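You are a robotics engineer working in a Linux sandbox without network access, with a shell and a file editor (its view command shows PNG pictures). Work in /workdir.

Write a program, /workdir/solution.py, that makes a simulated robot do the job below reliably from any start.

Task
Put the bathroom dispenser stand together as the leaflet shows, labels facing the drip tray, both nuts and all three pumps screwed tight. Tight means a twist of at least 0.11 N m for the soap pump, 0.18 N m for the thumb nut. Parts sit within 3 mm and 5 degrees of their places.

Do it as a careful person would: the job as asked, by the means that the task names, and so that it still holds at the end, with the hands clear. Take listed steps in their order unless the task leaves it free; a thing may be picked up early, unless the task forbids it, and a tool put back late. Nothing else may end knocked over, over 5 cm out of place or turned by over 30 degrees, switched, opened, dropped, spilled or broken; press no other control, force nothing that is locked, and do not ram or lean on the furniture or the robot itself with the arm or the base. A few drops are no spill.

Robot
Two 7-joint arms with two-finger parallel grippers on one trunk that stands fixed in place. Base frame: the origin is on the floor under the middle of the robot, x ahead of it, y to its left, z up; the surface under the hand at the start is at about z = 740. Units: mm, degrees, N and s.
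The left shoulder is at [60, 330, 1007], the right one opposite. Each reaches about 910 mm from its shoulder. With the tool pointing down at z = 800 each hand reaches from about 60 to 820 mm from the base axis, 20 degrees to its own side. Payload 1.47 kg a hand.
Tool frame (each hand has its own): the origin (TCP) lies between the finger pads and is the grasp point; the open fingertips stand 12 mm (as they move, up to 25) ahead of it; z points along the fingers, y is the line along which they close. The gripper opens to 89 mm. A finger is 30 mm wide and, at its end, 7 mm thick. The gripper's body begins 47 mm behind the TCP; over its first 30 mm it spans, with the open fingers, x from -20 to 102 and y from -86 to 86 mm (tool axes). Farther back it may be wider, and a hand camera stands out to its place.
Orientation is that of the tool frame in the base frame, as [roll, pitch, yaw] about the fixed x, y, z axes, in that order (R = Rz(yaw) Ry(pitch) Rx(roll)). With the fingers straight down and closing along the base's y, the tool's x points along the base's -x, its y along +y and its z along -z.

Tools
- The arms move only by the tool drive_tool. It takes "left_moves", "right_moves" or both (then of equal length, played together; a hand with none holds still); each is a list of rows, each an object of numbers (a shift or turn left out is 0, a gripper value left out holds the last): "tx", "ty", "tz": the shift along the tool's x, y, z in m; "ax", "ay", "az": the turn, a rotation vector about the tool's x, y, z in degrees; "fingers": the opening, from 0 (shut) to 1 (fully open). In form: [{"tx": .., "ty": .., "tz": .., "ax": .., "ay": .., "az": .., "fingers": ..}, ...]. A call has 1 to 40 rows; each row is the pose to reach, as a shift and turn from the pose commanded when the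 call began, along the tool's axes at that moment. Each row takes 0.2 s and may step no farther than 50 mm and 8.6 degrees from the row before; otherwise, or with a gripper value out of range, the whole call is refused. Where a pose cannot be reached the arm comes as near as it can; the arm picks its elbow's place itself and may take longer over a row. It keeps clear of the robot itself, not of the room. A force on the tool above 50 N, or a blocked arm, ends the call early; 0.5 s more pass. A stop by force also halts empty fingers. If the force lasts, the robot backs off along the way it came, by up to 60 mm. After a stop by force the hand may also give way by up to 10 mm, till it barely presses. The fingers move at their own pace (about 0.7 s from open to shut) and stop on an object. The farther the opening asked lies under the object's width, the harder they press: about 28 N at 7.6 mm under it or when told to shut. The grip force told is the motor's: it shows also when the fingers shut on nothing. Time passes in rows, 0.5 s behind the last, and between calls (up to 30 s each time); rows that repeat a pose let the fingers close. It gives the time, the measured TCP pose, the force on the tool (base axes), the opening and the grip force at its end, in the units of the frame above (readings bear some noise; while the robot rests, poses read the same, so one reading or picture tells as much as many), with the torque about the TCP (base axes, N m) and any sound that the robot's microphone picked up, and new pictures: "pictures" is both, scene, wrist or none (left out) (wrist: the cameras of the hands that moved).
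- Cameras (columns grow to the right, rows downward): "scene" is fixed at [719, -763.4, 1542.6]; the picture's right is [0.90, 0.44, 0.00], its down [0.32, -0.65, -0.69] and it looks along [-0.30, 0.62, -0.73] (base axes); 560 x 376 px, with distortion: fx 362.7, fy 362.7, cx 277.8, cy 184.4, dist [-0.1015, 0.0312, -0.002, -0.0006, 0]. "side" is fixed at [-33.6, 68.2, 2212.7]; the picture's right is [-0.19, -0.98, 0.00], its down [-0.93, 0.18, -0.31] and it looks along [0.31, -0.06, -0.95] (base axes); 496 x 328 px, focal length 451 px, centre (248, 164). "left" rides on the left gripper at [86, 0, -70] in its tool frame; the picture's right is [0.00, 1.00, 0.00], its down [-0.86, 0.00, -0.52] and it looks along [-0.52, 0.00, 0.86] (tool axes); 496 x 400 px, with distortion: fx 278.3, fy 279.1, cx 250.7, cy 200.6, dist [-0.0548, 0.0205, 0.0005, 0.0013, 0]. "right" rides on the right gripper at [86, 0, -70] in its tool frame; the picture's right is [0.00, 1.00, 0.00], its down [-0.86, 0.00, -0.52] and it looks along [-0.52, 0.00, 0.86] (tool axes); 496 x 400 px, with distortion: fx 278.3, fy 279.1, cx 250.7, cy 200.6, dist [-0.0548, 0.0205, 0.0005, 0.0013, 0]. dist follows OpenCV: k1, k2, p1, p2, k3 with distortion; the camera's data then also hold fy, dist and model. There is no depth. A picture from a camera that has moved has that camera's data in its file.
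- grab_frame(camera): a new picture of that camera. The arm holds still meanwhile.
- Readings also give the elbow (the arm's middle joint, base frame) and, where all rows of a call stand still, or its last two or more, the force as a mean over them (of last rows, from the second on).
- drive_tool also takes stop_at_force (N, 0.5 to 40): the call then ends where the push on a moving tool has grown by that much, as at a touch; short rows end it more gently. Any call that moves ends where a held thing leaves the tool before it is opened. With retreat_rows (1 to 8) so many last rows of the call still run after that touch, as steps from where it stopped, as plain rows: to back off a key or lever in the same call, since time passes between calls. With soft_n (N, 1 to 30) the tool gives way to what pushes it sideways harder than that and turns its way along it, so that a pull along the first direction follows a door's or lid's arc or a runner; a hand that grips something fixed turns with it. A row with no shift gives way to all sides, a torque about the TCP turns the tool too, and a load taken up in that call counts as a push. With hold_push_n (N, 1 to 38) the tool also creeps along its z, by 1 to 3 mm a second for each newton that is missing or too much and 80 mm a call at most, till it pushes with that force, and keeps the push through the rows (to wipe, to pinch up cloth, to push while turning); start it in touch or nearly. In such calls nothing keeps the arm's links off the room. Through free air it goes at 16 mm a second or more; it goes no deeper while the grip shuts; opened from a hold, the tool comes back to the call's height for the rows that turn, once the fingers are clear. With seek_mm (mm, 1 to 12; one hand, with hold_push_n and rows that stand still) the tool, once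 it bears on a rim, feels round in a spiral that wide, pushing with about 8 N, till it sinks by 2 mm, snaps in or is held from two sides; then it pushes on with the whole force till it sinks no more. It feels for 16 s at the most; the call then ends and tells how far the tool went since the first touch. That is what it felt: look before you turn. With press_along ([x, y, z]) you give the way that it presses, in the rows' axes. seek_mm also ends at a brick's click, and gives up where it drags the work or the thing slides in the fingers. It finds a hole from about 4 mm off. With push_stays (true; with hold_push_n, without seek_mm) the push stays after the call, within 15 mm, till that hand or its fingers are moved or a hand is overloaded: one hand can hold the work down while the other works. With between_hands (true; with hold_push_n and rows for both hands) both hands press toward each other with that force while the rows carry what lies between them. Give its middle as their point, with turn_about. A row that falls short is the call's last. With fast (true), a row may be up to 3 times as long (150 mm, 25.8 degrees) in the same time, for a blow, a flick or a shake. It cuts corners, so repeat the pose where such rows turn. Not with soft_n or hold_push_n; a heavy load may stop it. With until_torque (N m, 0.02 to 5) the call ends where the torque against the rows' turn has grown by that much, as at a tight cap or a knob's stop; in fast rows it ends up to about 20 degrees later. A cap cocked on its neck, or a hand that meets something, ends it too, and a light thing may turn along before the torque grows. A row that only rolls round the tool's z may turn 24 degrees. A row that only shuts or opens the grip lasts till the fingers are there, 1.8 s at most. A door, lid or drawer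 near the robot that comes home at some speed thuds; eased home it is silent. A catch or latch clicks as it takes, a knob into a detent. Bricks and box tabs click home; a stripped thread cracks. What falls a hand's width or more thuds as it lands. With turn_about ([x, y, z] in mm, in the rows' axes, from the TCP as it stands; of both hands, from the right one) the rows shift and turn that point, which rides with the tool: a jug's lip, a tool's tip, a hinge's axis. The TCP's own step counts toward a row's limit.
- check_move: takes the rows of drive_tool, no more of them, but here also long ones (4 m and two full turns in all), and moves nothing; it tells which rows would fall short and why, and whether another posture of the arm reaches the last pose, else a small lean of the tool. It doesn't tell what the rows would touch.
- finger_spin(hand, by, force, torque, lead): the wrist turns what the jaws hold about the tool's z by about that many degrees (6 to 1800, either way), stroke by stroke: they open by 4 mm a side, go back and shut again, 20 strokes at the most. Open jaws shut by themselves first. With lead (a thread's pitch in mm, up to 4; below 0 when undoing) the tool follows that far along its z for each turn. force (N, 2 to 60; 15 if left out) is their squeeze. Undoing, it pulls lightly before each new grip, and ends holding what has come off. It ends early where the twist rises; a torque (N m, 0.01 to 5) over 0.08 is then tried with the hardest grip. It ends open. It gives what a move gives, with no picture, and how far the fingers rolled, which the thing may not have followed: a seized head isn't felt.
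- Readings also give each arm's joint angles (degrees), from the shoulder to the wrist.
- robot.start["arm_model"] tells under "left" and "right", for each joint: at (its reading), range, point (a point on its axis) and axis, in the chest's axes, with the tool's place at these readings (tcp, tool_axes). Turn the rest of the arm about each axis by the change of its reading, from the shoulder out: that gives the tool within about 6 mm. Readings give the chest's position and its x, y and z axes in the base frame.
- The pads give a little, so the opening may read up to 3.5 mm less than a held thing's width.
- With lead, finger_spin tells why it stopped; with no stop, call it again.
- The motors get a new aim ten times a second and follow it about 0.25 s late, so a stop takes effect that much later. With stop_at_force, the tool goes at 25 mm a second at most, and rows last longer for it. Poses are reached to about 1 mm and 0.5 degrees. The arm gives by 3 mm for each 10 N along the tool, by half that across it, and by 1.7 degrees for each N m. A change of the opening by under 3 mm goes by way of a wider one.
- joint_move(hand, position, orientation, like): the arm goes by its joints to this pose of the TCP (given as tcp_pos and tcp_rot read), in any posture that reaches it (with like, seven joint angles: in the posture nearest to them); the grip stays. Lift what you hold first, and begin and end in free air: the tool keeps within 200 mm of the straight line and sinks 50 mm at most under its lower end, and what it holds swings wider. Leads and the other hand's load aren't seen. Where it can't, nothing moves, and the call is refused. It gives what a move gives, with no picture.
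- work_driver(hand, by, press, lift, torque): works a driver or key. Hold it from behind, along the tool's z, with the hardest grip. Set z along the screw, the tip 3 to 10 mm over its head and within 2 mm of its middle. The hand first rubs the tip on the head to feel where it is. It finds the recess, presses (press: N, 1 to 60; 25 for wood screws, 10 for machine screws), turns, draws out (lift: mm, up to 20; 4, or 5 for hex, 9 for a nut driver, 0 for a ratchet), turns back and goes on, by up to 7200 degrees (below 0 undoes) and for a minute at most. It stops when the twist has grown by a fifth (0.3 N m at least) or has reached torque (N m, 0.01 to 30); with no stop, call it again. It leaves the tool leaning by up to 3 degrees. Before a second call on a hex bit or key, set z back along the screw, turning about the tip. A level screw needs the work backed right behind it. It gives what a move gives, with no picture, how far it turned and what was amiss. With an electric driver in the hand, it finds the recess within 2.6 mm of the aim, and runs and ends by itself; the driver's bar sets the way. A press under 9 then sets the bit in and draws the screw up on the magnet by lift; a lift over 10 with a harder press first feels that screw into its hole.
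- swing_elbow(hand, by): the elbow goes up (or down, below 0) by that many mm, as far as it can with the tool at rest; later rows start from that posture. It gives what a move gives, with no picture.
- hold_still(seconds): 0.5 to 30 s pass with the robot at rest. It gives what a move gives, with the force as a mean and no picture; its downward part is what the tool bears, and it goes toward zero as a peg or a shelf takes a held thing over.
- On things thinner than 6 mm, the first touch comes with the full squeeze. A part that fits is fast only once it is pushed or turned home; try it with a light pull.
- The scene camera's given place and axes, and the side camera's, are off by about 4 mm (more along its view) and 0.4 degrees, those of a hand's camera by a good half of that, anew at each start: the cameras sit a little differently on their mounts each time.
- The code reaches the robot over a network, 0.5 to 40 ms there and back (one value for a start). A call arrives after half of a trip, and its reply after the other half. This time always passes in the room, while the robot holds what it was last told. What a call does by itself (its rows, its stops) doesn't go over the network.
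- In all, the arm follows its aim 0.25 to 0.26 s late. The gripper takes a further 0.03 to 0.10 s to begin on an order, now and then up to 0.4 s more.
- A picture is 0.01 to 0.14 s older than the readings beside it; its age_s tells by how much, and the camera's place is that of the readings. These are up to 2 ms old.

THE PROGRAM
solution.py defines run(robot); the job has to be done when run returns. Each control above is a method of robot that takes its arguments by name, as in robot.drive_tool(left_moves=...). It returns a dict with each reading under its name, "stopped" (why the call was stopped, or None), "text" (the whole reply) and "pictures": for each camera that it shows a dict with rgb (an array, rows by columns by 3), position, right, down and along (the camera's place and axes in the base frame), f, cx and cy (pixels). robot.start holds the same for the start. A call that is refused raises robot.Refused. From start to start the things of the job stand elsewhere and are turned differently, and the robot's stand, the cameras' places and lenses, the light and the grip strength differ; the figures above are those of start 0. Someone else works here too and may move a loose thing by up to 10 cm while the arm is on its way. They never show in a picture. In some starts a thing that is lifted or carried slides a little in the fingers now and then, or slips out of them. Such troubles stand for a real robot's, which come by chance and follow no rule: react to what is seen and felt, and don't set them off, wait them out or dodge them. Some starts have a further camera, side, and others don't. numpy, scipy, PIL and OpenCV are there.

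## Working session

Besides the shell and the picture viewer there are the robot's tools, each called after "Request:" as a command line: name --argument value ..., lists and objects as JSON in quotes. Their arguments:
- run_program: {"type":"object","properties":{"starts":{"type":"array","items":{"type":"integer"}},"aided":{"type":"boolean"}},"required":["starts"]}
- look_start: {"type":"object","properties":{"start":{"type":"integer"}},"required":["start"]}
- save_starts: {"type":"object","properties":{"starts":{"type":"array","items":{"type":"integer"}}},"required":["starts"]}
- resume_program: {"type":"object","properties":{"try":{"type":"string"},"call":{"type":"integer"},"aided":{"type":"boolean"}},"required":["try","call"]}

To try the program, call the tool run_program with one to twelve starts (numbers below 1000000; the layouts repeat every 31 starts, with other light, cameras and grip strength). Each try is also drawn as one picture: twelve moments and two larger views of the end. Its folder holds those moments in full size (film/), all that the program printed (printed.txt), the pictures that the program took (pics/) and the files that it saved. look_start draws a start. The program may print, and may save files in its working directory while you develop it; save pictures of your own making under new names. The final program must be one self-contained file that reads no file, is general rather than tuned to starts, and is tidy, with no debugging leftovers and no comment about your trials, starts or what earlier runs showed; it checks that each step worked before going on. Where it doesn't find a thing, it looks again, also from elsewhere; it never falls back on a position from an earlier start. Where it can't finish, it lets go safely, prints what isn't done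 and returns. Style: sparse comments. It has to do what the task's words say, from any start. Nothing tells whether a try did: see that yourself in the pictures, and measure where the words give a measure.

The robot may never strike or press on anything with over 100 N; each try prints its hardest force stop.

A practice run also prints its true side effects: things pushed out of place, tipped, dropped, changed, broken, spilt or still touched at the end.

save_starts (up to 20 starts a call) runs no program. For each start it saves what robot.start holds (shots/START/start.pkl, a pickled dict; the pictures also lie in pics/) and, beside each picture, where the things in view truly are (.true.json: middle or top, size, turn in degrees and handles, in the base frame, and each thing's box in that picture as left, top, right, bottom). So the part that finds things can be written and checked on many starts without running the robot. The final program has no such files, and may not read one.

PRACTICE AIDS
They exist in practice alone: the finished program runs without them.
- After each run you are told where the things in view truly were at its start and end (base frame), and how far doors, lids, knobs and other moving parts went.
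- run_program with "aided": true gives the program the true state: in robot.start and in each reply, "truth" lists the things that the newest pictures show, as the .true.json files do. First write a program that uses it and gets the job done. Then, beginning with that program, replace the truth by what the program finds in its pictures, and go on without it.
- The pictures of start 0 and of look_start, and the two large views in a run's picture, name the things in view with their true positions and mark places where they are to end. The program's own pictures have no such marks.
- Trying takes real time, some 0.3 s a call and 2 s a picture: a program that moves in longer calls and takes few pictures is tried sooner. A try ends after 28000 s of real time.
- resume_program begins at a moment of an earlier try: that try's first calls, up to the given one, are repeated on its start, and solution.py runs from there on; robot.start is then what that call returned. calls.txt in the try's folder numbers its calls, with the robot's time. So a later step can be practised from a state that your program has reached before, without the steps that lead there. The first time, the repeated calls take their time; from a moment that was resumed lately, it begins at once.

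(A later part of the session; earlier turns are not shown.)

```bash
cd /workdir; cat src/p4_arm.py
```

```text
# ---------------------------------------------------------------- arms

FELL_SHORT = "the hand fell short"


def about(axis, point, angles):
    """Poses that turn about a line, one for each angle."""
    poses = np.tile(np.eye(4), (len(angles), 1, 1))
    poses[:, :3, :3] = Rotation.from_rotvec(np.outer(angles, axis), degrees=True).as_matrix()
    poses[:, :3, 3] = point - poses[:, :3, :3] @ point
    return poses


def signed_angle(a, b, axis):
    return np.degrees(np.arctan2(np.sum(np.cross(a, b) * axis, -1), np.sum(a * b, -1)))


class Chain:
    """An arm's kinematics. Its postures keep the elbow up, in the plane of shoulder and wrist."""

    def __init__(self, model, chest):
        self.limits = np.array(model["range"], float)
        self.axes, self.points = unit(model["axis"]) @ chest[:3, :3].T, apply(chest, model["point"])
        self.tool = chest @ frame(aimed(model["tool_axes"][2], model["tool_axes"][0]), model["tcp"])
        links = self.links(-np.array([model["at"]]))[0]
        self.axes = np.einsum("kij,kj->ki", links[:, :3, :3], self.axes)
        self.points = np.einsum("kij,kj->ki", links[:, :3, :3], self.points) + links[:, :3, 3]
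        self.tool, self.shoulder = links[6] @ self.tool, self.points[1]

    def links(self, joints):
        steps = [about(*joint) for joint in zip(self.axes, self.points, np.transpose(joints))]
        return np.stack(list(itertools.accumulate(steps, np.matmul)), 1)

    def forward(self, joints):
        return self.links(joints)[:, 6] @ self.tool

    def reaching(self, wrist):
        """Azimuth, upper arm's rise and forearm's rise that bring the wrist here, and the reach left over."""
        upper, fore = (d[0] + 1j * d[2] for d in (self.points[3] - self.shoulder, self.points[5] - self.points[3]))
        d = wrist - self.shoulder
        span = norm(d[..., :2]) + 1j * d[..., 2]
        cosine = (abs(upper) ** 2 + abs(span) ** 2 - abs(fore) ** 2) / (2 * abs(upper) * abs(span))
        elbow = abs(upper) * np.exp(1j * (np.angle(span) + np.arccos(np.clip(cosine, -1, 1))))
        spare = abs(upper) + abs(fore) - abs(span)
        return np.arctan2(d[..., 1], d[..., 0]), np.angle(elbow / upper), np.angle((span - elbow) / fore), spare

    def solve(self, poses, near=None, spare=6):
        """Joint angles for each pose; NaN where it is out of reach."""
        def wrist(moves):
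            point = moves[..., :3, :3] @ self.points[5] + moves[..., :3, 3]
            azimuth, upper, fore, left = self.reaching(point)
            rise = fore + np.arctan2(self.axes[4, 2], self.axes[4, 0])
            forearm = np.stack([np.cos(rise) * np.cos(azimuth), np.cos(rise) * np.sin(azimuth), np.sin(rise)], -1)
            return azimuth, upper, fore, left, forearm, moves[..., :3, :3] @ self.axes[5]

        moves = np.reshape(poses, (-1, 4, 4)) @ inverse(self.tool)
        rolls = np.linspace(*self.limits[6] + [4, -4], 58)
        *_, forearm, hinge = wrist(moves[:, None] @ about(self.axes[6], self.points[6], -rolls))
        skew = np.sum(forearm * hinge, -1)
        rows, cols = np.nonzero(skew[:, :-1] * skew[:, 1:] < 0)
        result = np.full((len(moves), 7), np.nan)
        if not len(rows):
            return result
        roll = rolls[cols] + (rolls[1] - rolls[0]) * skew[rows, cols] / (skew[rows, cols] - skew[rows, cols + 1])
        azimuth, upper, fore, left, forearm, hinge = wrist(moves[rows] @ about(self.axes[6], self.points[6], -roll))
        level = np.c_[-np.sin(azimuth), np.cos(azimuth), 0 * azimuth] * self.axes[5, 1]
        ahead = moves[rows, :3, :3] @ self.axes[6]
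        joints = np.c_[np.degrees(azimuth) * self.axes[0, 2], -np.degrees(upper) * self.axes[1, 1], 0 * roll,
                       np.degrees(upper - fore) * self.axes[3, 1], signed_angle(level, hinge, forearm),
                       signed_angle(forearm * (self.axes[4] @ self.axes[6]), ahead, hinge), roll]
        joints[:, 3] = (joints[:, 3] + 90) % 360 - 90
        good = (left > spare) & np.all((joints > self.limits[:, 0] + 4) & (joints < self.limits[:, 1] - 4), 1)
        if near is None:
            cost = np.abs(joints[:, 4])
        else:
            cost = np.abs(joints - np.broadcast_to(near, result.shape)[rows]).max(1)
        order = np.argsort(-cost[good])
        result[rows[good][order]] = joints[good][order]
        return result


class Arm:
    """One arm's readings and moves. Its aim is the pose last commanded."""

    def __init__(self, robot, state, side):
        self.robot, self.state, self.side = robot, state, side
        self.outward = 1 if side == "left" else -1
        chest = frame(np.transpose(state["chest axes"]), state["chest position"])
        self.chain = Chain(state["arm_model"][side], chest)
        self.mount, self.aim, self.asked, self.held = np.zeros(6), self.pose, self.opening, None

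    def reading(self, name):
        return np.array(self.state[f"{self.side}_{name}"], float)

    @property
    def pose(self):
        return frame(Rotation.from_euler("xyz", self.reading("tcp_rot"), degrees=True).as_matrix(),
                     self.reading("tcp_pos"))

    @property
    def joints(self):
        return self.reading("joint angles")

    @property
    def posture(self):
        """The joint angles that the chain gives for the aim."""
        joints = self.chain.solve(self.aim, self.joints, spare=0)[0]
        return joints if np.abs(joints - self.joints).max() < 90 else self.joints

    @property
    def opening(self):
        return float(self.reading("grip_width"))

    @property
    def empty(self):
        return self.opening < 2

    @property
    def wound(self):
        """The last joint's angle, counted clockwise as seen from behind the hand."""
        return self.joints[6] * np.sign(self.chain.axes[6] @ self.chain.tool[:3, 2])

    def call(self, name, **arguments):
        try:
            reply = getattr(self.robot, name)(**arguments)
        except self.robot.Refused as refusal:
            raise Trouble(f"the {self.side} arm refused {name}: {refusal}") from refusal
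        self.state.update(reply)
        return reply

    def look(self, table_from):
        picture = self.call("grab_frame", camera=self.side)["pictures"][self.side]
        return View(picture, self.mount, self.pose, self.opening, table_from)

    def send(self, twists, **options):
        rows = [dict(zip(("tx", "ty", "tz", "ax", "ay", "az"), (twist / np.repeat([1000, 1], 3)).tolist()),
                     fingers=float(np.clip(self.asked / OPEN, 0, 1))) for twist in np.array(twists, float)]
        return self.call("drive_tool", **{f"{self.side}_moves": rows}, **options)["stopped"]

    @property
    def lag(self):
        """How far the hand is from its aim, beyond what the force on it explains."""
        return norm((self.aim - self.pose)[:3, 3]) - 0.3 * norm(self.reading("ft_force"))

    def drive(self, twists, **options):
        """Sends rows of shift and turn from the aim; gives the reason if it was stopped."""
        stopped = self.send(twists, **options)
        self.aim = self.aim @ shift(*twists[-1][:3]) @ turn(*twists[-1][3:])
        if not stopped and "hold_push_n" not in options and self.lag > 4:
            stopped = self.send([np.zeros(6)])
        if not stopped and "hold_push_n" not in options:
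            stopped = FELL_SHORT if self.lag > 15 or norm(rotation_between(self.aim, self.pose)) > 8 else None
        if stopped or "hold_push_n" in options or self.lag > 4:
            self.aim = self.pose
        if self.held and self.empty:
            raise Trouble(f"the {self.held.name} slipped out")
        return stopped

    def follow(self, poses, **options):
        for first in range(0, len(poses), 40):
            steps = [inverse(self.aim) @ pose for pose in poses[first:first + 40]]
            stopped = self.drive([np.r_[step[:3, 3], rotation_between(np.eye(4), step)] for step in steps], **options)
            if stopped:
                return stopped
        return None

    def line(self, goal, step=25, **options):
        far, angle = norm(goal[:3, 3] - self.aim[:3, 3]), norm(rotation_between(self.aim, goal))
        count = int(max(far / step, angle / min(8, step))) + 1
        return self.follow([blend(self.aim, goal, (i + 1) / count) for i in range(count)], **options)

    def slide(self, way, **options):
        return self.line(shift(*way) @ self.aim, **options)

    def line_up(self, goal, within=0.6, angle=0.4, **options):
        """Corrects what the readings show to be left of the way to the goal. Small moves overshoot."""
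        for attempt in range(5):
            offset, askew = (goal - self.pose)[:3, 3], rotation_between(self.pose, goal)
            askew *= norm(askew) > angle and attempt < 2
            if norm(offset * [1, 1, 0.3]) < within and not askew.any():
                break
            offset *= np.interp(norm(offset), (1.5, 3), (0.7, 1))
            stopped = self.line(nudged(self.aim, np.r_[offset, askew]), **options)
            if stopped or norm(self.reading("ft_force")[:2]) > 4:
                return stopped
        return None

    def raise_elbow(self):
        if abs(self.joints[2]) > 35:
            self.call("swing_elbow", hand=self.side, by=300)

    def travel(self, path, room):
        """Drives the tool along the poses that these postures give, slowly where there is little room."""
        poses = self.chain.forward(path)
        turns = Rotation.from_matrix(poses[1:, :3, :3] @ np.swapaxes(poses[:-1, :3, :3], 1, 2)).magnitude()
        rows = np.max([norm(np.diff(poses[:, :3, 3], axis=0)) / 47, np.degrees(turns) / 8.1,
                       np.abs(np.diff(path, axis=0)).max(1) / 11], 0)
        room = ndimage.minimum_filter1d(np.r_[10, room[1:-1], 10], 7)
        done = np.r_[0, np.cumsum(rows * np.interp(room[1:], (8, 30), (2.2, 1)) + 1e-6)]
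        marks = np.linspace(0, done[-1], int(done[-1]) + 2)[1:]
        return self.follow(self.chain.forward(np.transpose([np.interp(marks, done, angles) for angles in path.T])))

    def roll(self, angle, step=23.5, **options):
        count = int(abs(angle) / step) + 1
        return self.drive([(0, 0, 0, 0, 0, angle * (i + 1) / count) for i in range(count)], **options)

    def grip(self, opening):
        self.asked = opening
        self.drive([np.zeros(6)])
        return self.opening

    def jump(self, joints):
        goal = self.chain.forward(joints[None])[0]
        angles = Rotation.from_matrix(goal[:3, :3]).as_euler("xyz", degrees=True)
        stopped = self.call("joint_move", hand=self.side, position=goal[:3, 3].tolist(),
                            orientation=angles.tolist(), like=joints.tolist())["stopped"]
        self.aim = self.pose if stopped else goal
        return stopped
```

```bash
cd /workdir; cat src/p5_room.py
```

```text
# ---------------------------------------------------------------- room to move
# Hands and arms are clouds of balls: rows of x, y, z and radius.

DOWN = frame(np.diag([-1.0, 1.0, -1.0]))
TRUNK_FRONT, AMPLE, SAG = 150.0, 30.0, 25.0


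def box_balls(box, margin):
    radius = min(box.half.min(), 14)
    centres = box.mid + lattice(*[np.linspace(-s, s, int(np.ceil(1.6 * s / radius)) + 1) for s in box.half - radius])
    return np.c_[centres, np.full(len(centres), radius + margin)]


@functools.cache
def hand_balls(opening):
    tip, y = finger_reach(opening), opening / 2
    finger = np.vstack([box_balls(Box(15, (y, y + 6.5), (tip - 45, tip)), 0),
                        box_balls(Box(9, (y, y + 13), (tip - 45, tip - 12)), 0),
                        box_balls(Box(17, (y, y + 19), (tip - 52, tip - 38)), 2),
                        box_balls(Box(17, (20, 54 + 0.38 * opening), (-75, -40)), 3)])
    body = [Box((-25, 33), 52, (-150, -45)), Box((-56, -33), 18, (-115, -80)),
            Box((77, 112), 13, (-96, -64)), Box((37, 95), 13, (-128, -88))]
    wrist = [(0, 0, -back, 46) for back in (135, 165, 195, 225, 255)]
    return np.vstack([finger, finger * [1, -1, 1, 1], *(box_balls(box, 5) for box in body), wrist])


def placed(poses, points):
    return points[:, :3] @ np.swapaxes(poses[..., :3, :3], -1, -2) + poses[..., None, :3, 3]


def shifted(pose, shifts):
    poses = np.tile(pose, (len(shifts), 1, 1))
    poses[:, :3, 3] += shifts
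    return poses


def gaps(centres, radii, things, table=TABLE, trunk=TRUNK_FRONT, most=AMPLE):
    """How far each ball is from the things, the table and the trunk."""
    radii = np.broadcast_to(radii, centres.shape[:-1]).ravel()
    flat = centres.reshape(-1, 3)
    result = np.minimum(np.minimum(flat[:, 2] - table, flat[:, 0] - trunk) - radii, most)
    for thing in things:
        corners = apply(thing.pose, thing.bounds.corners)
        near = np.flatnonzero(flat[:, 2] - radii < corners[:, 2].max() + most)
        for k in (0, 1):
            near = near[np.abs(flat[near, k] - corners[:, k].mean()) - radii[near] < np.ptp(corners[:, k]) / 2 + most]
        if len(near):
            found = thing.distance(flat[near], radii[near] + most) - radii[near]
            result[near] = np.minimum(result[near], found)
    return result.reshape(centres.shape[:-1])


def hand_gap(poses, opening, things, **limits):
    balls = hand_balls(round(opening))
    return gaps(placed(poses, balls), balls[:, 3], things, **limits).min(-1)


def arm_gap(arm, joints, things):
    links, chain = arm.chain.links(joints), arm.chain
    elbow, wrist = (placed(links[:, k], chain.points[k:k + 1]) for k in (3, 5))
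    parts = np.linspace(0, 1, 8)[:, None]
    centres = elbow + parts * (wrist - elbow)
    return gaps(centres, 58, things, trunk=-np.inf).min(-1)


def strain(joints):
    """How awkward postures are; infinite where they are of no use."""
    bend, twist, pitch, roll = joints[..., 3], np.abs(joints[..., 4]), joints[..., 5], np.abs(joints[..., 6])
    cost = (ramp(bend, 65, 40) + 2 * ramp(twist, 50, 125) + ramp(pitch, 100, 128) + 1.5 * ramp(pitch, 25, 5)
            + ramp(roll, 130, 168))
    return np.where((twist < 125) & (pitch > -50) & (pitch < 128) & (roll < 168), cost, np.inf)


def way_length(a, b):
    return np.abs(a - b).max(-1) / 100


def slide(arm, joints, pose, way, opening, things, least):
    """The posture at the end of a straight shift of the hand; None where reach or room is lacking."""
    count = int(norm(way) / 9) + 1
    poses = shifted(pose, np.linspace(0, 1, count + 1)[1:, None] * way)
    path = arm.chain.solve(poses, joints)
    if not np.isfinite(strain(path)).all() or np.abs(np.diff(np.vstack([joints, path]), axis=0)).max() > 9:
        return None
    if hand_gap(poses, opening, things).min() < least or arm_gap(arm, path, things).min() < 0:
        return None
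    return path[-1]


def climb(arm, joints):
    """Postures that lift the hand in steps of 10 mm: straight up as far as the arm can, then from the shoulder."""
    pose, path = arm.chain.forward(joints[None])[0], [joints]
    step = np.degrees(10 / max(norm((pose[:3, 3] - arm.chain.shoulder)[:2]), 300))
    for posture in arm.chain.solve(shifted(pose, np.arange(10, 500, 10)[:, None] * UP), joints):
        if not np.isfinite(strain(posture)) or np.abs(posture - path[-1]).max() > 9:
            pitch = np.cos(np.radians(path[-1][4])) * (path[-1][5] < 125)
            posture = path[-1] + step * np.array([0, -1, 0, 0, 0, pitch, 0])
        path.append(posture)


def route(arm, end, things, floor):
    """Postures that lead to this one, as low as there is room, and the room at each."""
    def room(path, sag=0):
        poses = arm.chain.forward(path)
        carried = AMPLE if load is None else gaps(placed(poses, load) - sag * UP, 0, things).min(-1)
        hand = hand_gap(poses, arm.opening if arm.held else arm.asked, things, table=floor)
        return np.minimum(np.minimum(hand, arm_gap(arm, path, things) + 10), carried)

    load = arm.held and apply(arm.held.local, arm.held.skin(10))
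    climbs = [climb(arm, joints) for joints in (arm.posture, end)]
    heights = [arm.chain.forward(path[:1])[0, 2, 3] for path in climbs]
    for height in (0, 840, 880, 920, 960, 1000, 1050, 1120, 1200):
        up, down = (path[:max(0, int(height - z) // 10) + 1] for path, z in zip(climbs, heights))
        across = np.linspace(up[-1], down[-1], int(np.abs(up[-1] - down[-1]).max() / 2) + 2)
        rooms = [room(up), room(across, SAG), room(down)]
        done = np.linspace(0, 8 * np.abs(up[-1] - down[-1]).max(), len(across))
        needed = np.minimum(np.minimum(rooms[0][0] + 0.2 * done, rooms[2][0] + 0.2 * done[::-1]), 22)
        if np.all(rooms[1] > needed - 2) and all(gap.min() > min(gap[0], 8) - 2 for gap in rooms[::2]):
            return np.vstack([up, across, down[::-1]]), np.r_[rooms[0], rooms[1], rooms[2][::-1]]
    return None


def camera_poses(point, distance, ways):
    """Tool poses that look at the point from these directions, with the point above the fingers in the picture."""
    return np.array([frame(aimed(-way, side * np.cross(UP, way)), point + distance * way) @ turn(x=-12)
                     for way in ways for side in (1, -1)]) @ inverse(CAMERA)


def directions(*rises):
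    return np.vstack([circle(12) * np.cos(rise) + UP * np.sin(rise) for rise in np.radians(rises)])


# ---------------------------------------------------------------- plans for moving a thing

Margins = collections.namedtuple("Margins", "gap room")
ROOMY, NARROW, RELEASE = Margins(14, 0.8), Margins(7, -1.5), Margins(8, -1.5)


class Target:
    """Poses at which a thing may be set down, on a base or else on the table.

    Gates are the heights at which the hand lines up on the way down; slack is how high the thing may be let go,
    sink how far it goes down when it is screwed on.
    """

    def __init__(self, poses, base=None, gates=(), slack=4, sink=0, costs=0, from_above=False):
        self.local, self.base, self.gates, self.slack, self.sink = np.array(poses), base, gates, slack, sink
        self.costs, self.from_above, self.hover = costs + np.zeros(len(poses)), from_above, max((15, *gates)) + 28

    @property
    def poses(self):
        return self.base.pose @ self.local if self.base else self.local

    def seat_of(self, thing):
        """The pose at which the thing is already, if any."""
        if thing.pose is not None:
            pose = min(self.poses, key=lambda pose: norm(rotation_between(pose, thing.pose)))
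            off = apply(thing.pose, thing.spine) - apply(pose, thing.spine)
            if norm(off[:, :2]).max() < 4.5 and -2 - self.sink < off[:, 2].min() and off[:, 2].max() < 2:
                return pose
        return None


Grasp = collections.namedtuple("Grasp", "pose width cost")
Pick = collections.namedtuple("Pick", "arm grasp approach joints lift margins")
Place = collections.namedtuple("Place", "target index joints retreat")


@functools.cache
def grasps_of(kind):
    """The tool poses, in a thing's frame, that its holds allow."""
    thing, result = kind(pose=np.eye(4)), []
    for point, way, width, depths, cost in kind.holds:
        for rank, depth in enumerate(depths):
            poses = np.array([frame(aimed(-UP, side * np.cross(UP, way)), point) @ turn(y=lean)
                              @ shift(z=depth - finger_reach(width)) for side in (1, -1) for lean in range(0, 360, 15)])
            centres = [(placed(poses, balls), balls[:, 3])
                       for balls in (hand_balls(round(width + gap)) for gap in (3, ROOMY.gap))]
            free = np.min([(thing.distance(c, 60) - radii).min(1) for c, radii in centres], 0) > 0.5
            result += [Grasp(pose, width, cost + 0.6 * rank) for pose in poses[free]]
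    return result


def exits(thing, things):
    """The shifts that draw a thing clear of its neighbours."""
    ways = [45 * UP] + [110 * way + rise * UP for rise in (30, 8) for way in circle(16)]
    skin = apply(thing.pose, thing.skin(6))
    now = gaps(skin, 0, things, table=0)
    parts = np.linspace(0, 1, 13)[1:, None, None]
    free = (way for way in ways if np.all(gaps(skin + parts * way, 0, things, table=0) > np.minimum(now, 0) - 2.5))
    first = next(free, None)
    return [] if first is None else [first] if first is ways[0] else [first, *free]


def plan_pick(arm, thing, grasp, things, lifts, margins):
    pose, opening, room = thing.pose @ grasp.pose, grasp.width + margins.gap, margins.room
    joints = arm.chain.solve(pose)
    if not np.isfinite(strain(joints[0])) or arm_gap(arm, joints, things)[0] < 0:
        return None
    if min(hand_gap(pose, width, things) for width in (opening, grasp.width)) < room:
        return None
    lift = next((way for way in lifts if slide(arm, joints[0], pose, way, grasp.width, things, room - 0.3) is not None), None)
    for approach in (-75 * pose[:3, 2], 75 * UP, 75 * unit(UP - pose[:3, 2])) if lift is not None else ():
        standoff = slide(arm, joints[0], pose, approach, opening, things + [thing], room)
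        if standoff is not None:
            return Pick(arm, grasp, approach, standoff, lift, margins)
    return None


def plan_place(arm, thing, grasp, target, index, things):
    set_down = copy.copy(thing)
    set_down.pose = target.poses[index]
    pose, opening = shift(z=target.slack / 2) @ set_down.pose @ grasp.pose, grasp.width + RELEASE.gap
    joints = arm.chain.solve(pose)
    if not np.isfinite(strain(joints[0])) or arm_gap(arm, joints, things)[0] < 0:
        return None
    hover = slide(arm, joints[0], pose, target.hover * UP, grasp.width, things, RELEASE.room)
    for retreat in (-60 * pose[:3, 2], 60 * UP, 60 * unit(UP - pose[:3, 2])) if hover is not None else ():
        if slide(arm, joints[0], pose, retreat, opening, things + [set_down], RELEASE.room) is not None:
            return Place(target, index, hover, retreat)
    return None


def pose_cost(poses, joints):
    """Favours an easy posture, a hand that points down and a camera that is not under it."""
    lean, camera = np.degrees(np.arccos(np.clip(-poses[..., 2, 2], -1, 1))), poses[..., 2, 0]
    return np.where(lean < 100, strain(joints) + lean / 40 + 2 * ramp(camera, -0.4, -0.9), np.inf)


def pick_options(arms, thing, things, margins):
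    """Rows of arm, grasp, posture and cost for the likeliest ways to take a thing."""
    options, grasps = [], grasps_of(type(thing))
    for width in {grasp.width for grasp in grasps}:
        chosen = [grasp for grasp in grasps if grasp.width == width]
        poses = thing.pose @ np.array([grasp.pose for grasp in chosen])
        kept = np.flatnonzero(poses[:, 2, 2] < 0.15)
        kept = kept[hand_gap(poses[kept], width, []) > margins.room]
        room = np.minimum(*(hand_gap(poses[kept], width + gap, things, most=8) for gap in (0, margins.gap)))
        kept, room = kept[room > margins.room], room[room > margins.room]
        for arm in arms if len(kept) else ():
            joints = arm.chain.solve(poses[kept])
            costs = pose_cost(poses[kept], joints) + way_length(joints, arm.joints) + 3 * ramp(room, 4, margins.room)
            options += [(arm, chosen[i], posture, cost + chosen[i].cost)
                        for i, posture, cost in zip(kept, joints, costs) if np.isfinite(cost)]
    return sorted(options, key=lambda option: option[3])[:4000 // max(1, len(arms))]


def pairings(options, target, things):
    """Pairs of an option's and a target pose's number, the likeliest first."""
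    options, rows = options[:max(40, 9000 // len(target.local))], []
    for number, (arm, grasp, joints, cost) in enumerate(options):
        if not target.from_above or grasp.pose[2, 2] < -0.99:
            poses = shift(z=target.slack / 2) @ target.poses @ grasp.pose
            if poses[0, 2, 2] < 0.18 or target.base is None:
                ends = arm.chain.solve(poses)
                costs = cost + target.costs + pose_cost(poses, ends) + way_length(ends, joints)
                rows += [(costs[i], number, i, poses[i], grasp.width) for i in np.flatnonzero(np.isfinite(costs))]
    rows.sort(key=lambda row: row[0])
    for first in range(0, min(len(rows), 1500), 100):
        batch = [(cost, number, i, hand_gap(pose, width + RELEASE.gap, things, most=8))
                 for cost, number, i, pose, width in rows[first:first + 100]]
        batch.sort(key=lambda row: row[0] + 3 * ramp(row[3], 5, RELEASE.room))
        yield from (row[1:3] for row in batch if row[3] > RELEASE.room)


def plan_move(arms, thing, target, things, margins=ROOMY, accept=lambda pose: True):
    """A pick and a place that bring the thing to the target, or None."""
    lifts = exits(thing, things) or [45 * UP] * (margins is NARROW)
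    options = pick_options(arms, thing, things, margins) if lifts else []
    pick_for = functools.cache(lambda n: plan_pick(options[n][0], thing, options[n][1], things, lifts, margins))
    accepted = functools.cache(lambda index: accept(target.poses[index]))
    for number, index in pairings(options, target, things):
        pick = pick_for(number)
        place = pick and plan_place(pick.arm, thing, pick.grasp, target, index, things)
        if place and accepted(index):
            return pick, place
    return None


def free_spots(thing, things, area, liked, count=60):
    """A target of resting poses on the open table; liked gives a cost for each place."""
    spots = lattice(*(np.arange(low, high, 30) for low, high in area), (TABLE,))
    skin, poses, costs = thing.skin(30), [], []
    for rest, yaw in itertools.product(thing.set_downs, range(0, 360, 30)):
        turned = shifted(turn(z=yaw) @ rest, spots)
        points = placed(turned, skin)
        room = gaps(points, 0, things, table=0, most=60).min(1)
        inside = np.all((points[..., :2] > area[:, 0]) & (points[..., :2] < area[:, 1]), (1, 2))
        cost = np.where(inside & (room > 15), 3 * ramp(room, 60, 15) + liked(spots), np.inf)
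        best = np.argsort(cost)[:3 * count // (12 * len(thing.set_downs)):3]
        poses += [turned[i] for i in best if np.isfinite(cost[i])]
        costs += [cost[i] for i in best if np.isfinite(cost[i])]
    if not poses:
        raise Trouble(f"there is no room on the table for the {thing.name}")
    return Target(poses, costs=np.array(costs))


# ---------------------------------------------------------------- plans for sliding the stand

UPRIGHT_REACH, FRICTION_RADIUS = 688.0, 120.0


def spare_reach(arms, poses):
    """The reach left to an upright hand at the farthest place where something is screwed on."""
    places = placed(poses, lattice(SOCKETS + POSTS, (ROW,), (0,)))[..., :2]
    return UPRIGHT_REACH - np.min([norm(places - arm.chain.shoulder[:2]) for arm in arms], 0).max(-1)


def dragged(pose, hook, pulls, steps=8):
    """The stand's poses along the way, for each straight pull at this point of it."""
    poses = [np.tile(pose, (len(pulls), 1, 1))]
    for _ in range(steps):
        lever = poses[-1][:, :3, :3] @ hook
        angles = np.cross(lever, pulls / steps)[:, 2] / (FRICTION_RADIUS ** 2 + hook @ hook)
        moved = about(UP, np.zeros(3), np.degrees(angles)) @ poses[-1]
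        moved[:, :3, 3] = poses[-1][:, :3, 3] + lever + pulls / steps - moved[:, :3, :3] @ hook
        poses.append(moved)
    return np.stack(poses, 1)


def plan_drag(arms, stand, things, area):
    """Arm, hooked tool pose, pull, the stand's poses on the way and the loose things that are in it."""
    pulls = lattice(np.arange(-260, 41, 20), np.arange(-280, 281, 20), (0,))
    rim, options = Box(142, 55, (6, 6.1)).skin(20)[::2], []
    for socket in SOCKETS:
        hook = np.array([socket, ROW, 0])
        poses = dragged(stand.pose, hook, pulls)
        ends = placed(poses[:, -1], rim)
        spare = spare_reach(arms, poses[:, -1])
        for i in np.flatnonzero((spare > 0) & (ends[..., 0].min(1) > area[0, 0] - 30)):
            swept = placed(poses[i], rim)
            close = [t for t in things if gaps(swept[1:], 0, [t], table=0).min()
                     < min(25 if isinstance(t, Bottle) else 12, gaps(swept[0], 0, [t], table=0).min() - 1)]
            if all(t.loose for t in close):
                cost = norm(pulls[i]) / 100 + 1.5 * len(close) + 2 * ramp(spare[i], 30, 0)
                options.append((cost, socket, pulls[i], poses[i], close))
    for _, socket, pull, poses, close in sorted(options, key=lambda option: option[0])[:150]:
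        rest = [t for t in things if t not in close]
        for arm, yaw in itertools.product(arms, (0, 180, 90, -90)):
            tool = stand.pose @ shift(socket, ROW, PLATE + 2 + finger_reach(0)) @ turn(z=yaw) @ DOWN
            joints = arm.chain.solve(tool)[0]
            posts = [solid.distance(placed(inverse(stand.pose) @ tool, hand_balls(0))) - hand_balls(0)[:, 3]
                     for solid in stand.solids[5:]]
            if strain(joints) < 2 and np.min(posts) > 8 and all(
                    slide(arm, joints, tool, way, 0, rest, 4) is not None for way in (pull + 22 * unit(pull), 70 * UP)):
                return arm, tool, pull, poses, close
    return None
```

```bash
cd /workdir; cat src/p6_cell.py
```

```text
# ---------------------------------------------------------------- moving about and finding things

SURVEY = ((440, 130), (700, 130), (700, 430), (440, 440))
WHOLE_TABLE = ((230, 1000), (-720, 720))


class Cell:
    """The arms, and what is known of the things. A thing without a pose has not been found."""

    def __init__(self, robot):
        state = dict(robot.start)
        self.arms = [Arm(robot, state, side) for side in ("right", "left")]
        self.busy, self.stand_in_doubt = None, False
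        self.stand, self.tray, self.bar, self.holder = Stand(), Tray(), Bar(), Holder()
        self.bottles = [Bottle("shampoo", "green"), Bottle("conditioner", "cream"), Bottle("body wash", "brown")]
        self.nuts, self.pumps = [Nut() for _ in POSTS], [Pump() for _ in SOCKETS]
        self.parts = [self.bar, self.tray, *self.bottles, *self.pumps, *self.nuts]
        self.leaflet, self.rest = Leaflet(), Rest()
        self.things = [self.leaflet, self.holder, self.rest, self.stand, *self.parts]
        self.area = np.array([(440.0, 800.0), (-450.0, 450.0)])

    @property
    def held(self):
        return self.busy and self.busy.held

    @property
    def floor(self):
        """The height that the hands keep above, for the sake of tall things that have not been found."""
        return TABLE + BOTTLE_TOP * any(thing.pose is None for thing in (self.stand, *self.bottles))

    def known(self, *but):
        return [thing for thing in self.things if thing.pose is not None and thing not in but]

    def parking(self, arm):
        return arm.chain.solve(upright(300, 560 * arm.outward, 180 + 40 * arm.outward, 1150) @ DOWN)[0]

    def park(self):
        if self.busy:
            arm = self.busy
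            self.go(arm, self.parking(arm), 0)
            self.busy = None
            if np.abs(arm.joints - self.parking(arm)).max() > 40:
                arm.jump(self.parking(arm))

    def go(self, arm, joints, opening=None):
        """Brings one arm to a posture, with the other out of its way."""
        if self.busy is not arm:
            self.park()
            self.busy = arm
        things = self.known(arm.held)
        if opening is not None and hand_gap(arm.pose, opening, things) > 5:
            arm.asked = opening
        for _ in range(3):
            arm.raise_elbow()
            way = route(arm, joints, things, self.floor)
            if way is None:
                raise Trouble(f"the {arm.side} arm has no free way")
            stopped = arm.travel(*way)
            if stopped != FELL_SHORT:
                break
        if stopped:
            raise Trouble(f"the {arm.side} arm was stopped on its way")
        if opening not in (None, arm.asked):
            arm.grip(opening)

    def look(self):
        return self.busy.look(self.area[0, 0])

    def look_at(self, point, distance, ways=directions(75, 55), arms=None, but=None):
        """A view of the point from the handiest of these directions."""
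        options, things = [], self.known()
        poses = np.vstack([camera_poses(point, distance * part, ways) for part in (1, 1.25)])
        eyes = placed(poses, CAMERA[None, :3, 3])[:, 0]
        marks = point + 15 * np.r_[circle(6), [UP]]
        hidden = [np.any([marks[:, 2] < 0] + [t.hides(eye, marks) for t in things if t is not but], 0) for eye in eyes]
        cramped = hand_gap(poses, 0, things, table=self.floor) < 22
        costs = 6 * np.mean(hidden, 1) + norm(eyes - point) / distance * 3 + 99 * cramped
        for arm in arms or self.arms:
            joints = arm.chain.solve(poses)
            total = costs + strain(joints) + 2 * way_length(joints, arm.joints) + 2 * (arm is not self.busy)
            options += [(cost, arm, posture) for cost, posture in zip(total, joints) if cost < 99]
        for _, arm, joints in sorted(options, key=lambda option: option[0])[:12]:
            if route(arm, joints, things, self.floor) is not None:
                self.go(arm, joints, 0)
                return self.look()
        return None

    def look_round(self, point, distance, count, rises, **choices):
        """Views of the point from several sides, as far as they can be had."""
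        views, ways = [], directions(*rises)
        while len(views) < count and len(ways):
            view = self.look_at(point, distance, ways, **choices)
            if view is None:
                break
            views.append(view)
            ways = ways[unit(ways[:, :2]) @ unit((view.eye - point)[:2]) < 0.4]
        return views

    def survey(self):
        views, camera = [], frame(aimed(-UP, (0, -1, 0)))
        for arm in self.arms:
            for x, y in SURVEY:
                joints = arm.chain.solve(shift(x, y * arm.outward, TABLE + 425) @ camera @ inverse(CAMERA))[0]
                self.go(arm, joints, 0)
                views.append(self.look())
        return views

    def spot(self, thing, views, region, **scope):
        """Searches the views for a thing; True if it shows there."""
        found = bool(views) and search(thing, views, self.known(thing, *thing.riders), region, **scope) > thing.sure
        thing.pose, thing.views = (thing.pose, list(views)) if found else (None, [])
        thing.label_found = False
        return found

    def around(self, point, reach, beyond):
        """The region about a point, as far as it is on the table."""
        limits = self.area + [-beyond, beyond]
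        return np.clip(point[:2, None] + [-reach, reach], limits[:, :1], limits[:, 1:])

    def inspect(self, thing, point, reach):
        """Searches round a point from several sides, and again round the find if that is far from it."""
        for _ in range(2):
            point, thing.pose = np.r_[self.around(point, 0, 60)[:, 0], min(point[2], TABLE + 60)], None
            views = self.look_round(point, 270, 4, (75, 55))
            if not self.spot(thing, views, self.around(point, reach, 110), highest=thing.highest):
                return False
            if norm((thing.middle - point)[:2]) < 110:
                break
            point, reach = thing.middle, 60
        return True

    def hunt(self, thing, anywhere=True):
        """Looks for a thing: where it was last, over the whole table, then round whatever could hide it."""
        if thing.pose is not None:
            thing.lose()
        if thing.lost_at is not None and self.inspect(thing, thing.lost_at, 200):
            return
        if anywhere and self.spot(thing, self.survey(), WHOLE_TABLE, highest=0) and self.inspect(thing, thing.middle, 60):
            return
        for cover in [self.holder, self.stand, *self.pumps, self.tray, self.bar]:
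            if cover.pose is not None and cover is not thing and not cover.fitted:
                spot = np.r_[cover.middle[:2], TABLE + 30]
                views = self.look_round(spot, 260, 4, (60, 45), but=cover)
                region = self.around(spot, 60 + norm(cover.bounds.half), 50)
                if any(self.spot(thing, some, region, count=8, highest=thing.highest if some is views else None)
                       for some in (views, *itertools.combinations(views, 2))):
                    return
        raise Trouble(f"the {thing.name} is nowhere to be seen")

    def confirm(self, thing, view):
        """Refines a thing's pose with a new view; False if that doesn't show it there."""
        before, things = thing.pose, self.known()
        earlier = [v for v in thing.views if v.sees(thing.corners, ()).any()][-4:] if not thing.flat else []
        settle(thing, earlier + [view], things)
        if edge_support(thing, [view], things) * np.sqrt(shade_support(thing, [view], things)) < 0.7 * thing.sure:
            thing.pose = before
            return False
        thing.views = thing.views[-8:] + [view]
        if norm(rotation_between(before, thing.pose)) > 25:
            thing.label_found = False
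        return True

    def check(self, thing, view):
        """Makes sure of a thing and its loose neighbours; False if it took further looking."""
        lost = [] if self.confirm(thing, view) else [thing]
        for other in self.known(thing):
            near = other.loose and not other.fitted and other.distance(thing.corners).min() < 70
            if near and view.sees(other.corners, self.known(other)).mean() > 0.7 and not self.confirm(other, view):
                lost.append(other)
        for other in lost:
            self.hunt(other)
        return not lost

    def check_stand(self, view):
        """A single view can't place the stand well, but it can tell that the stand has been moved."""
        pose, things = self.stand.pose, self.known()
        fit(self.stand, [view], things, freedom((1.5, 1.5, 0), (0, 0, 0.5)), (2, 1))
        support = EdgeMatch(self.stand, view, things, 2).support()
        self.stand.pose = pose
        if (support.sum() + 15) / (len(support) + 30) < 0.26:
            self.stand_in_doubt = True
            raise Trouble("the stand is not where it was")

    def measure_stand(self):
        stand = self.stand
        for _ in range(3):
            if stand.pose is None:
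                self.hunt(stand)
            before, views = stand.pose, self.look_round(stand.middle - 35 * UP, 250, 4, (70, 50), but=stand)
            if views and fit(stand, views, self.known(), FLAT, (8, 4, 2, 1.2, 0.8)) > 0.36:
                self.stand_in_doubt = False
                return
            if not self.spot(stand, views, self.around(before[:3, 3], 150, 50)):
                stand.lose(before[:3, 3])
        raise Trouble("the stand doesn't show well")

    def read_label(self, bottle):
        ways = directions(55, 40)
        for _ in range(5):
            faces = find_label(bottle, self.known())
            if bottle.label_found:
                return
            view = self.look_at(bottle.middle, 230, ways[np.max(ways @ faces.T, 1) > 0.45], but=bottle)
            if view is None:
                return
            ways = ways[ways @ unit(view.eye - bottle.middle) < 0.97]
            if bottle.fitted:
                bottle.views.append(view)
            else:
                self.check(bottle, view)

    def get_bearings(self):
        """Finds the things, and the errors in the mounts of the hand cameras."""
        for arm in self.arms:
            arm.jump(self.parking(arm))
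        views = self.survey()
        self.spot(self.leaflet, views, ((600, 1000), WHOLE_TABLE[1]))
        for thing in (self.holder, self.bar, self.tray, self.stand, *self.bottles):
            self.spot(thing, views, WHOLE_TABLE)
        if self.bar.pose is not None and self.bar.pose[2, 3] > TABLE + 5:
            self.rest.pose = self.bar.pose @ shift(z=TABLE - self.bar.pose[2, 3])
        if self.stand.pose is None:
            self.hunt(self.stand)
        calibrate(self.known(self.leaflet, self.rest), views, self.known(), views[::len(SURVEY)])
        for thing in self.pumps + self.nuts:
            self.spot(thing, views, WHOLE_TABLE)
        self.area = np.transpose([f(np.vstack([t.corners for t in self.known(self.leaflet)])[:, :2], 0)
                                  for f in (np.min, np.max)])
        close = [view for arm in self.arms[::-1]
                 for view in self.look_round(self.stand.middle - 35 * UP, 240, 3, (70, 50), arms=[arm], but=self.stand)]
        flat = [t for t in self.known(self.leaflet, self.rest) if not isinstance(t, Pump)]
        calibrate(flat, views + close, self.known(), close, (4, 2, 1.2, 0.8, 0.8))
        for thing in self.known():
            thing.views += close
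        for thing in self.parts:
            if thing.pose is None:
                self.hunt(thing, anywhere=False)
```

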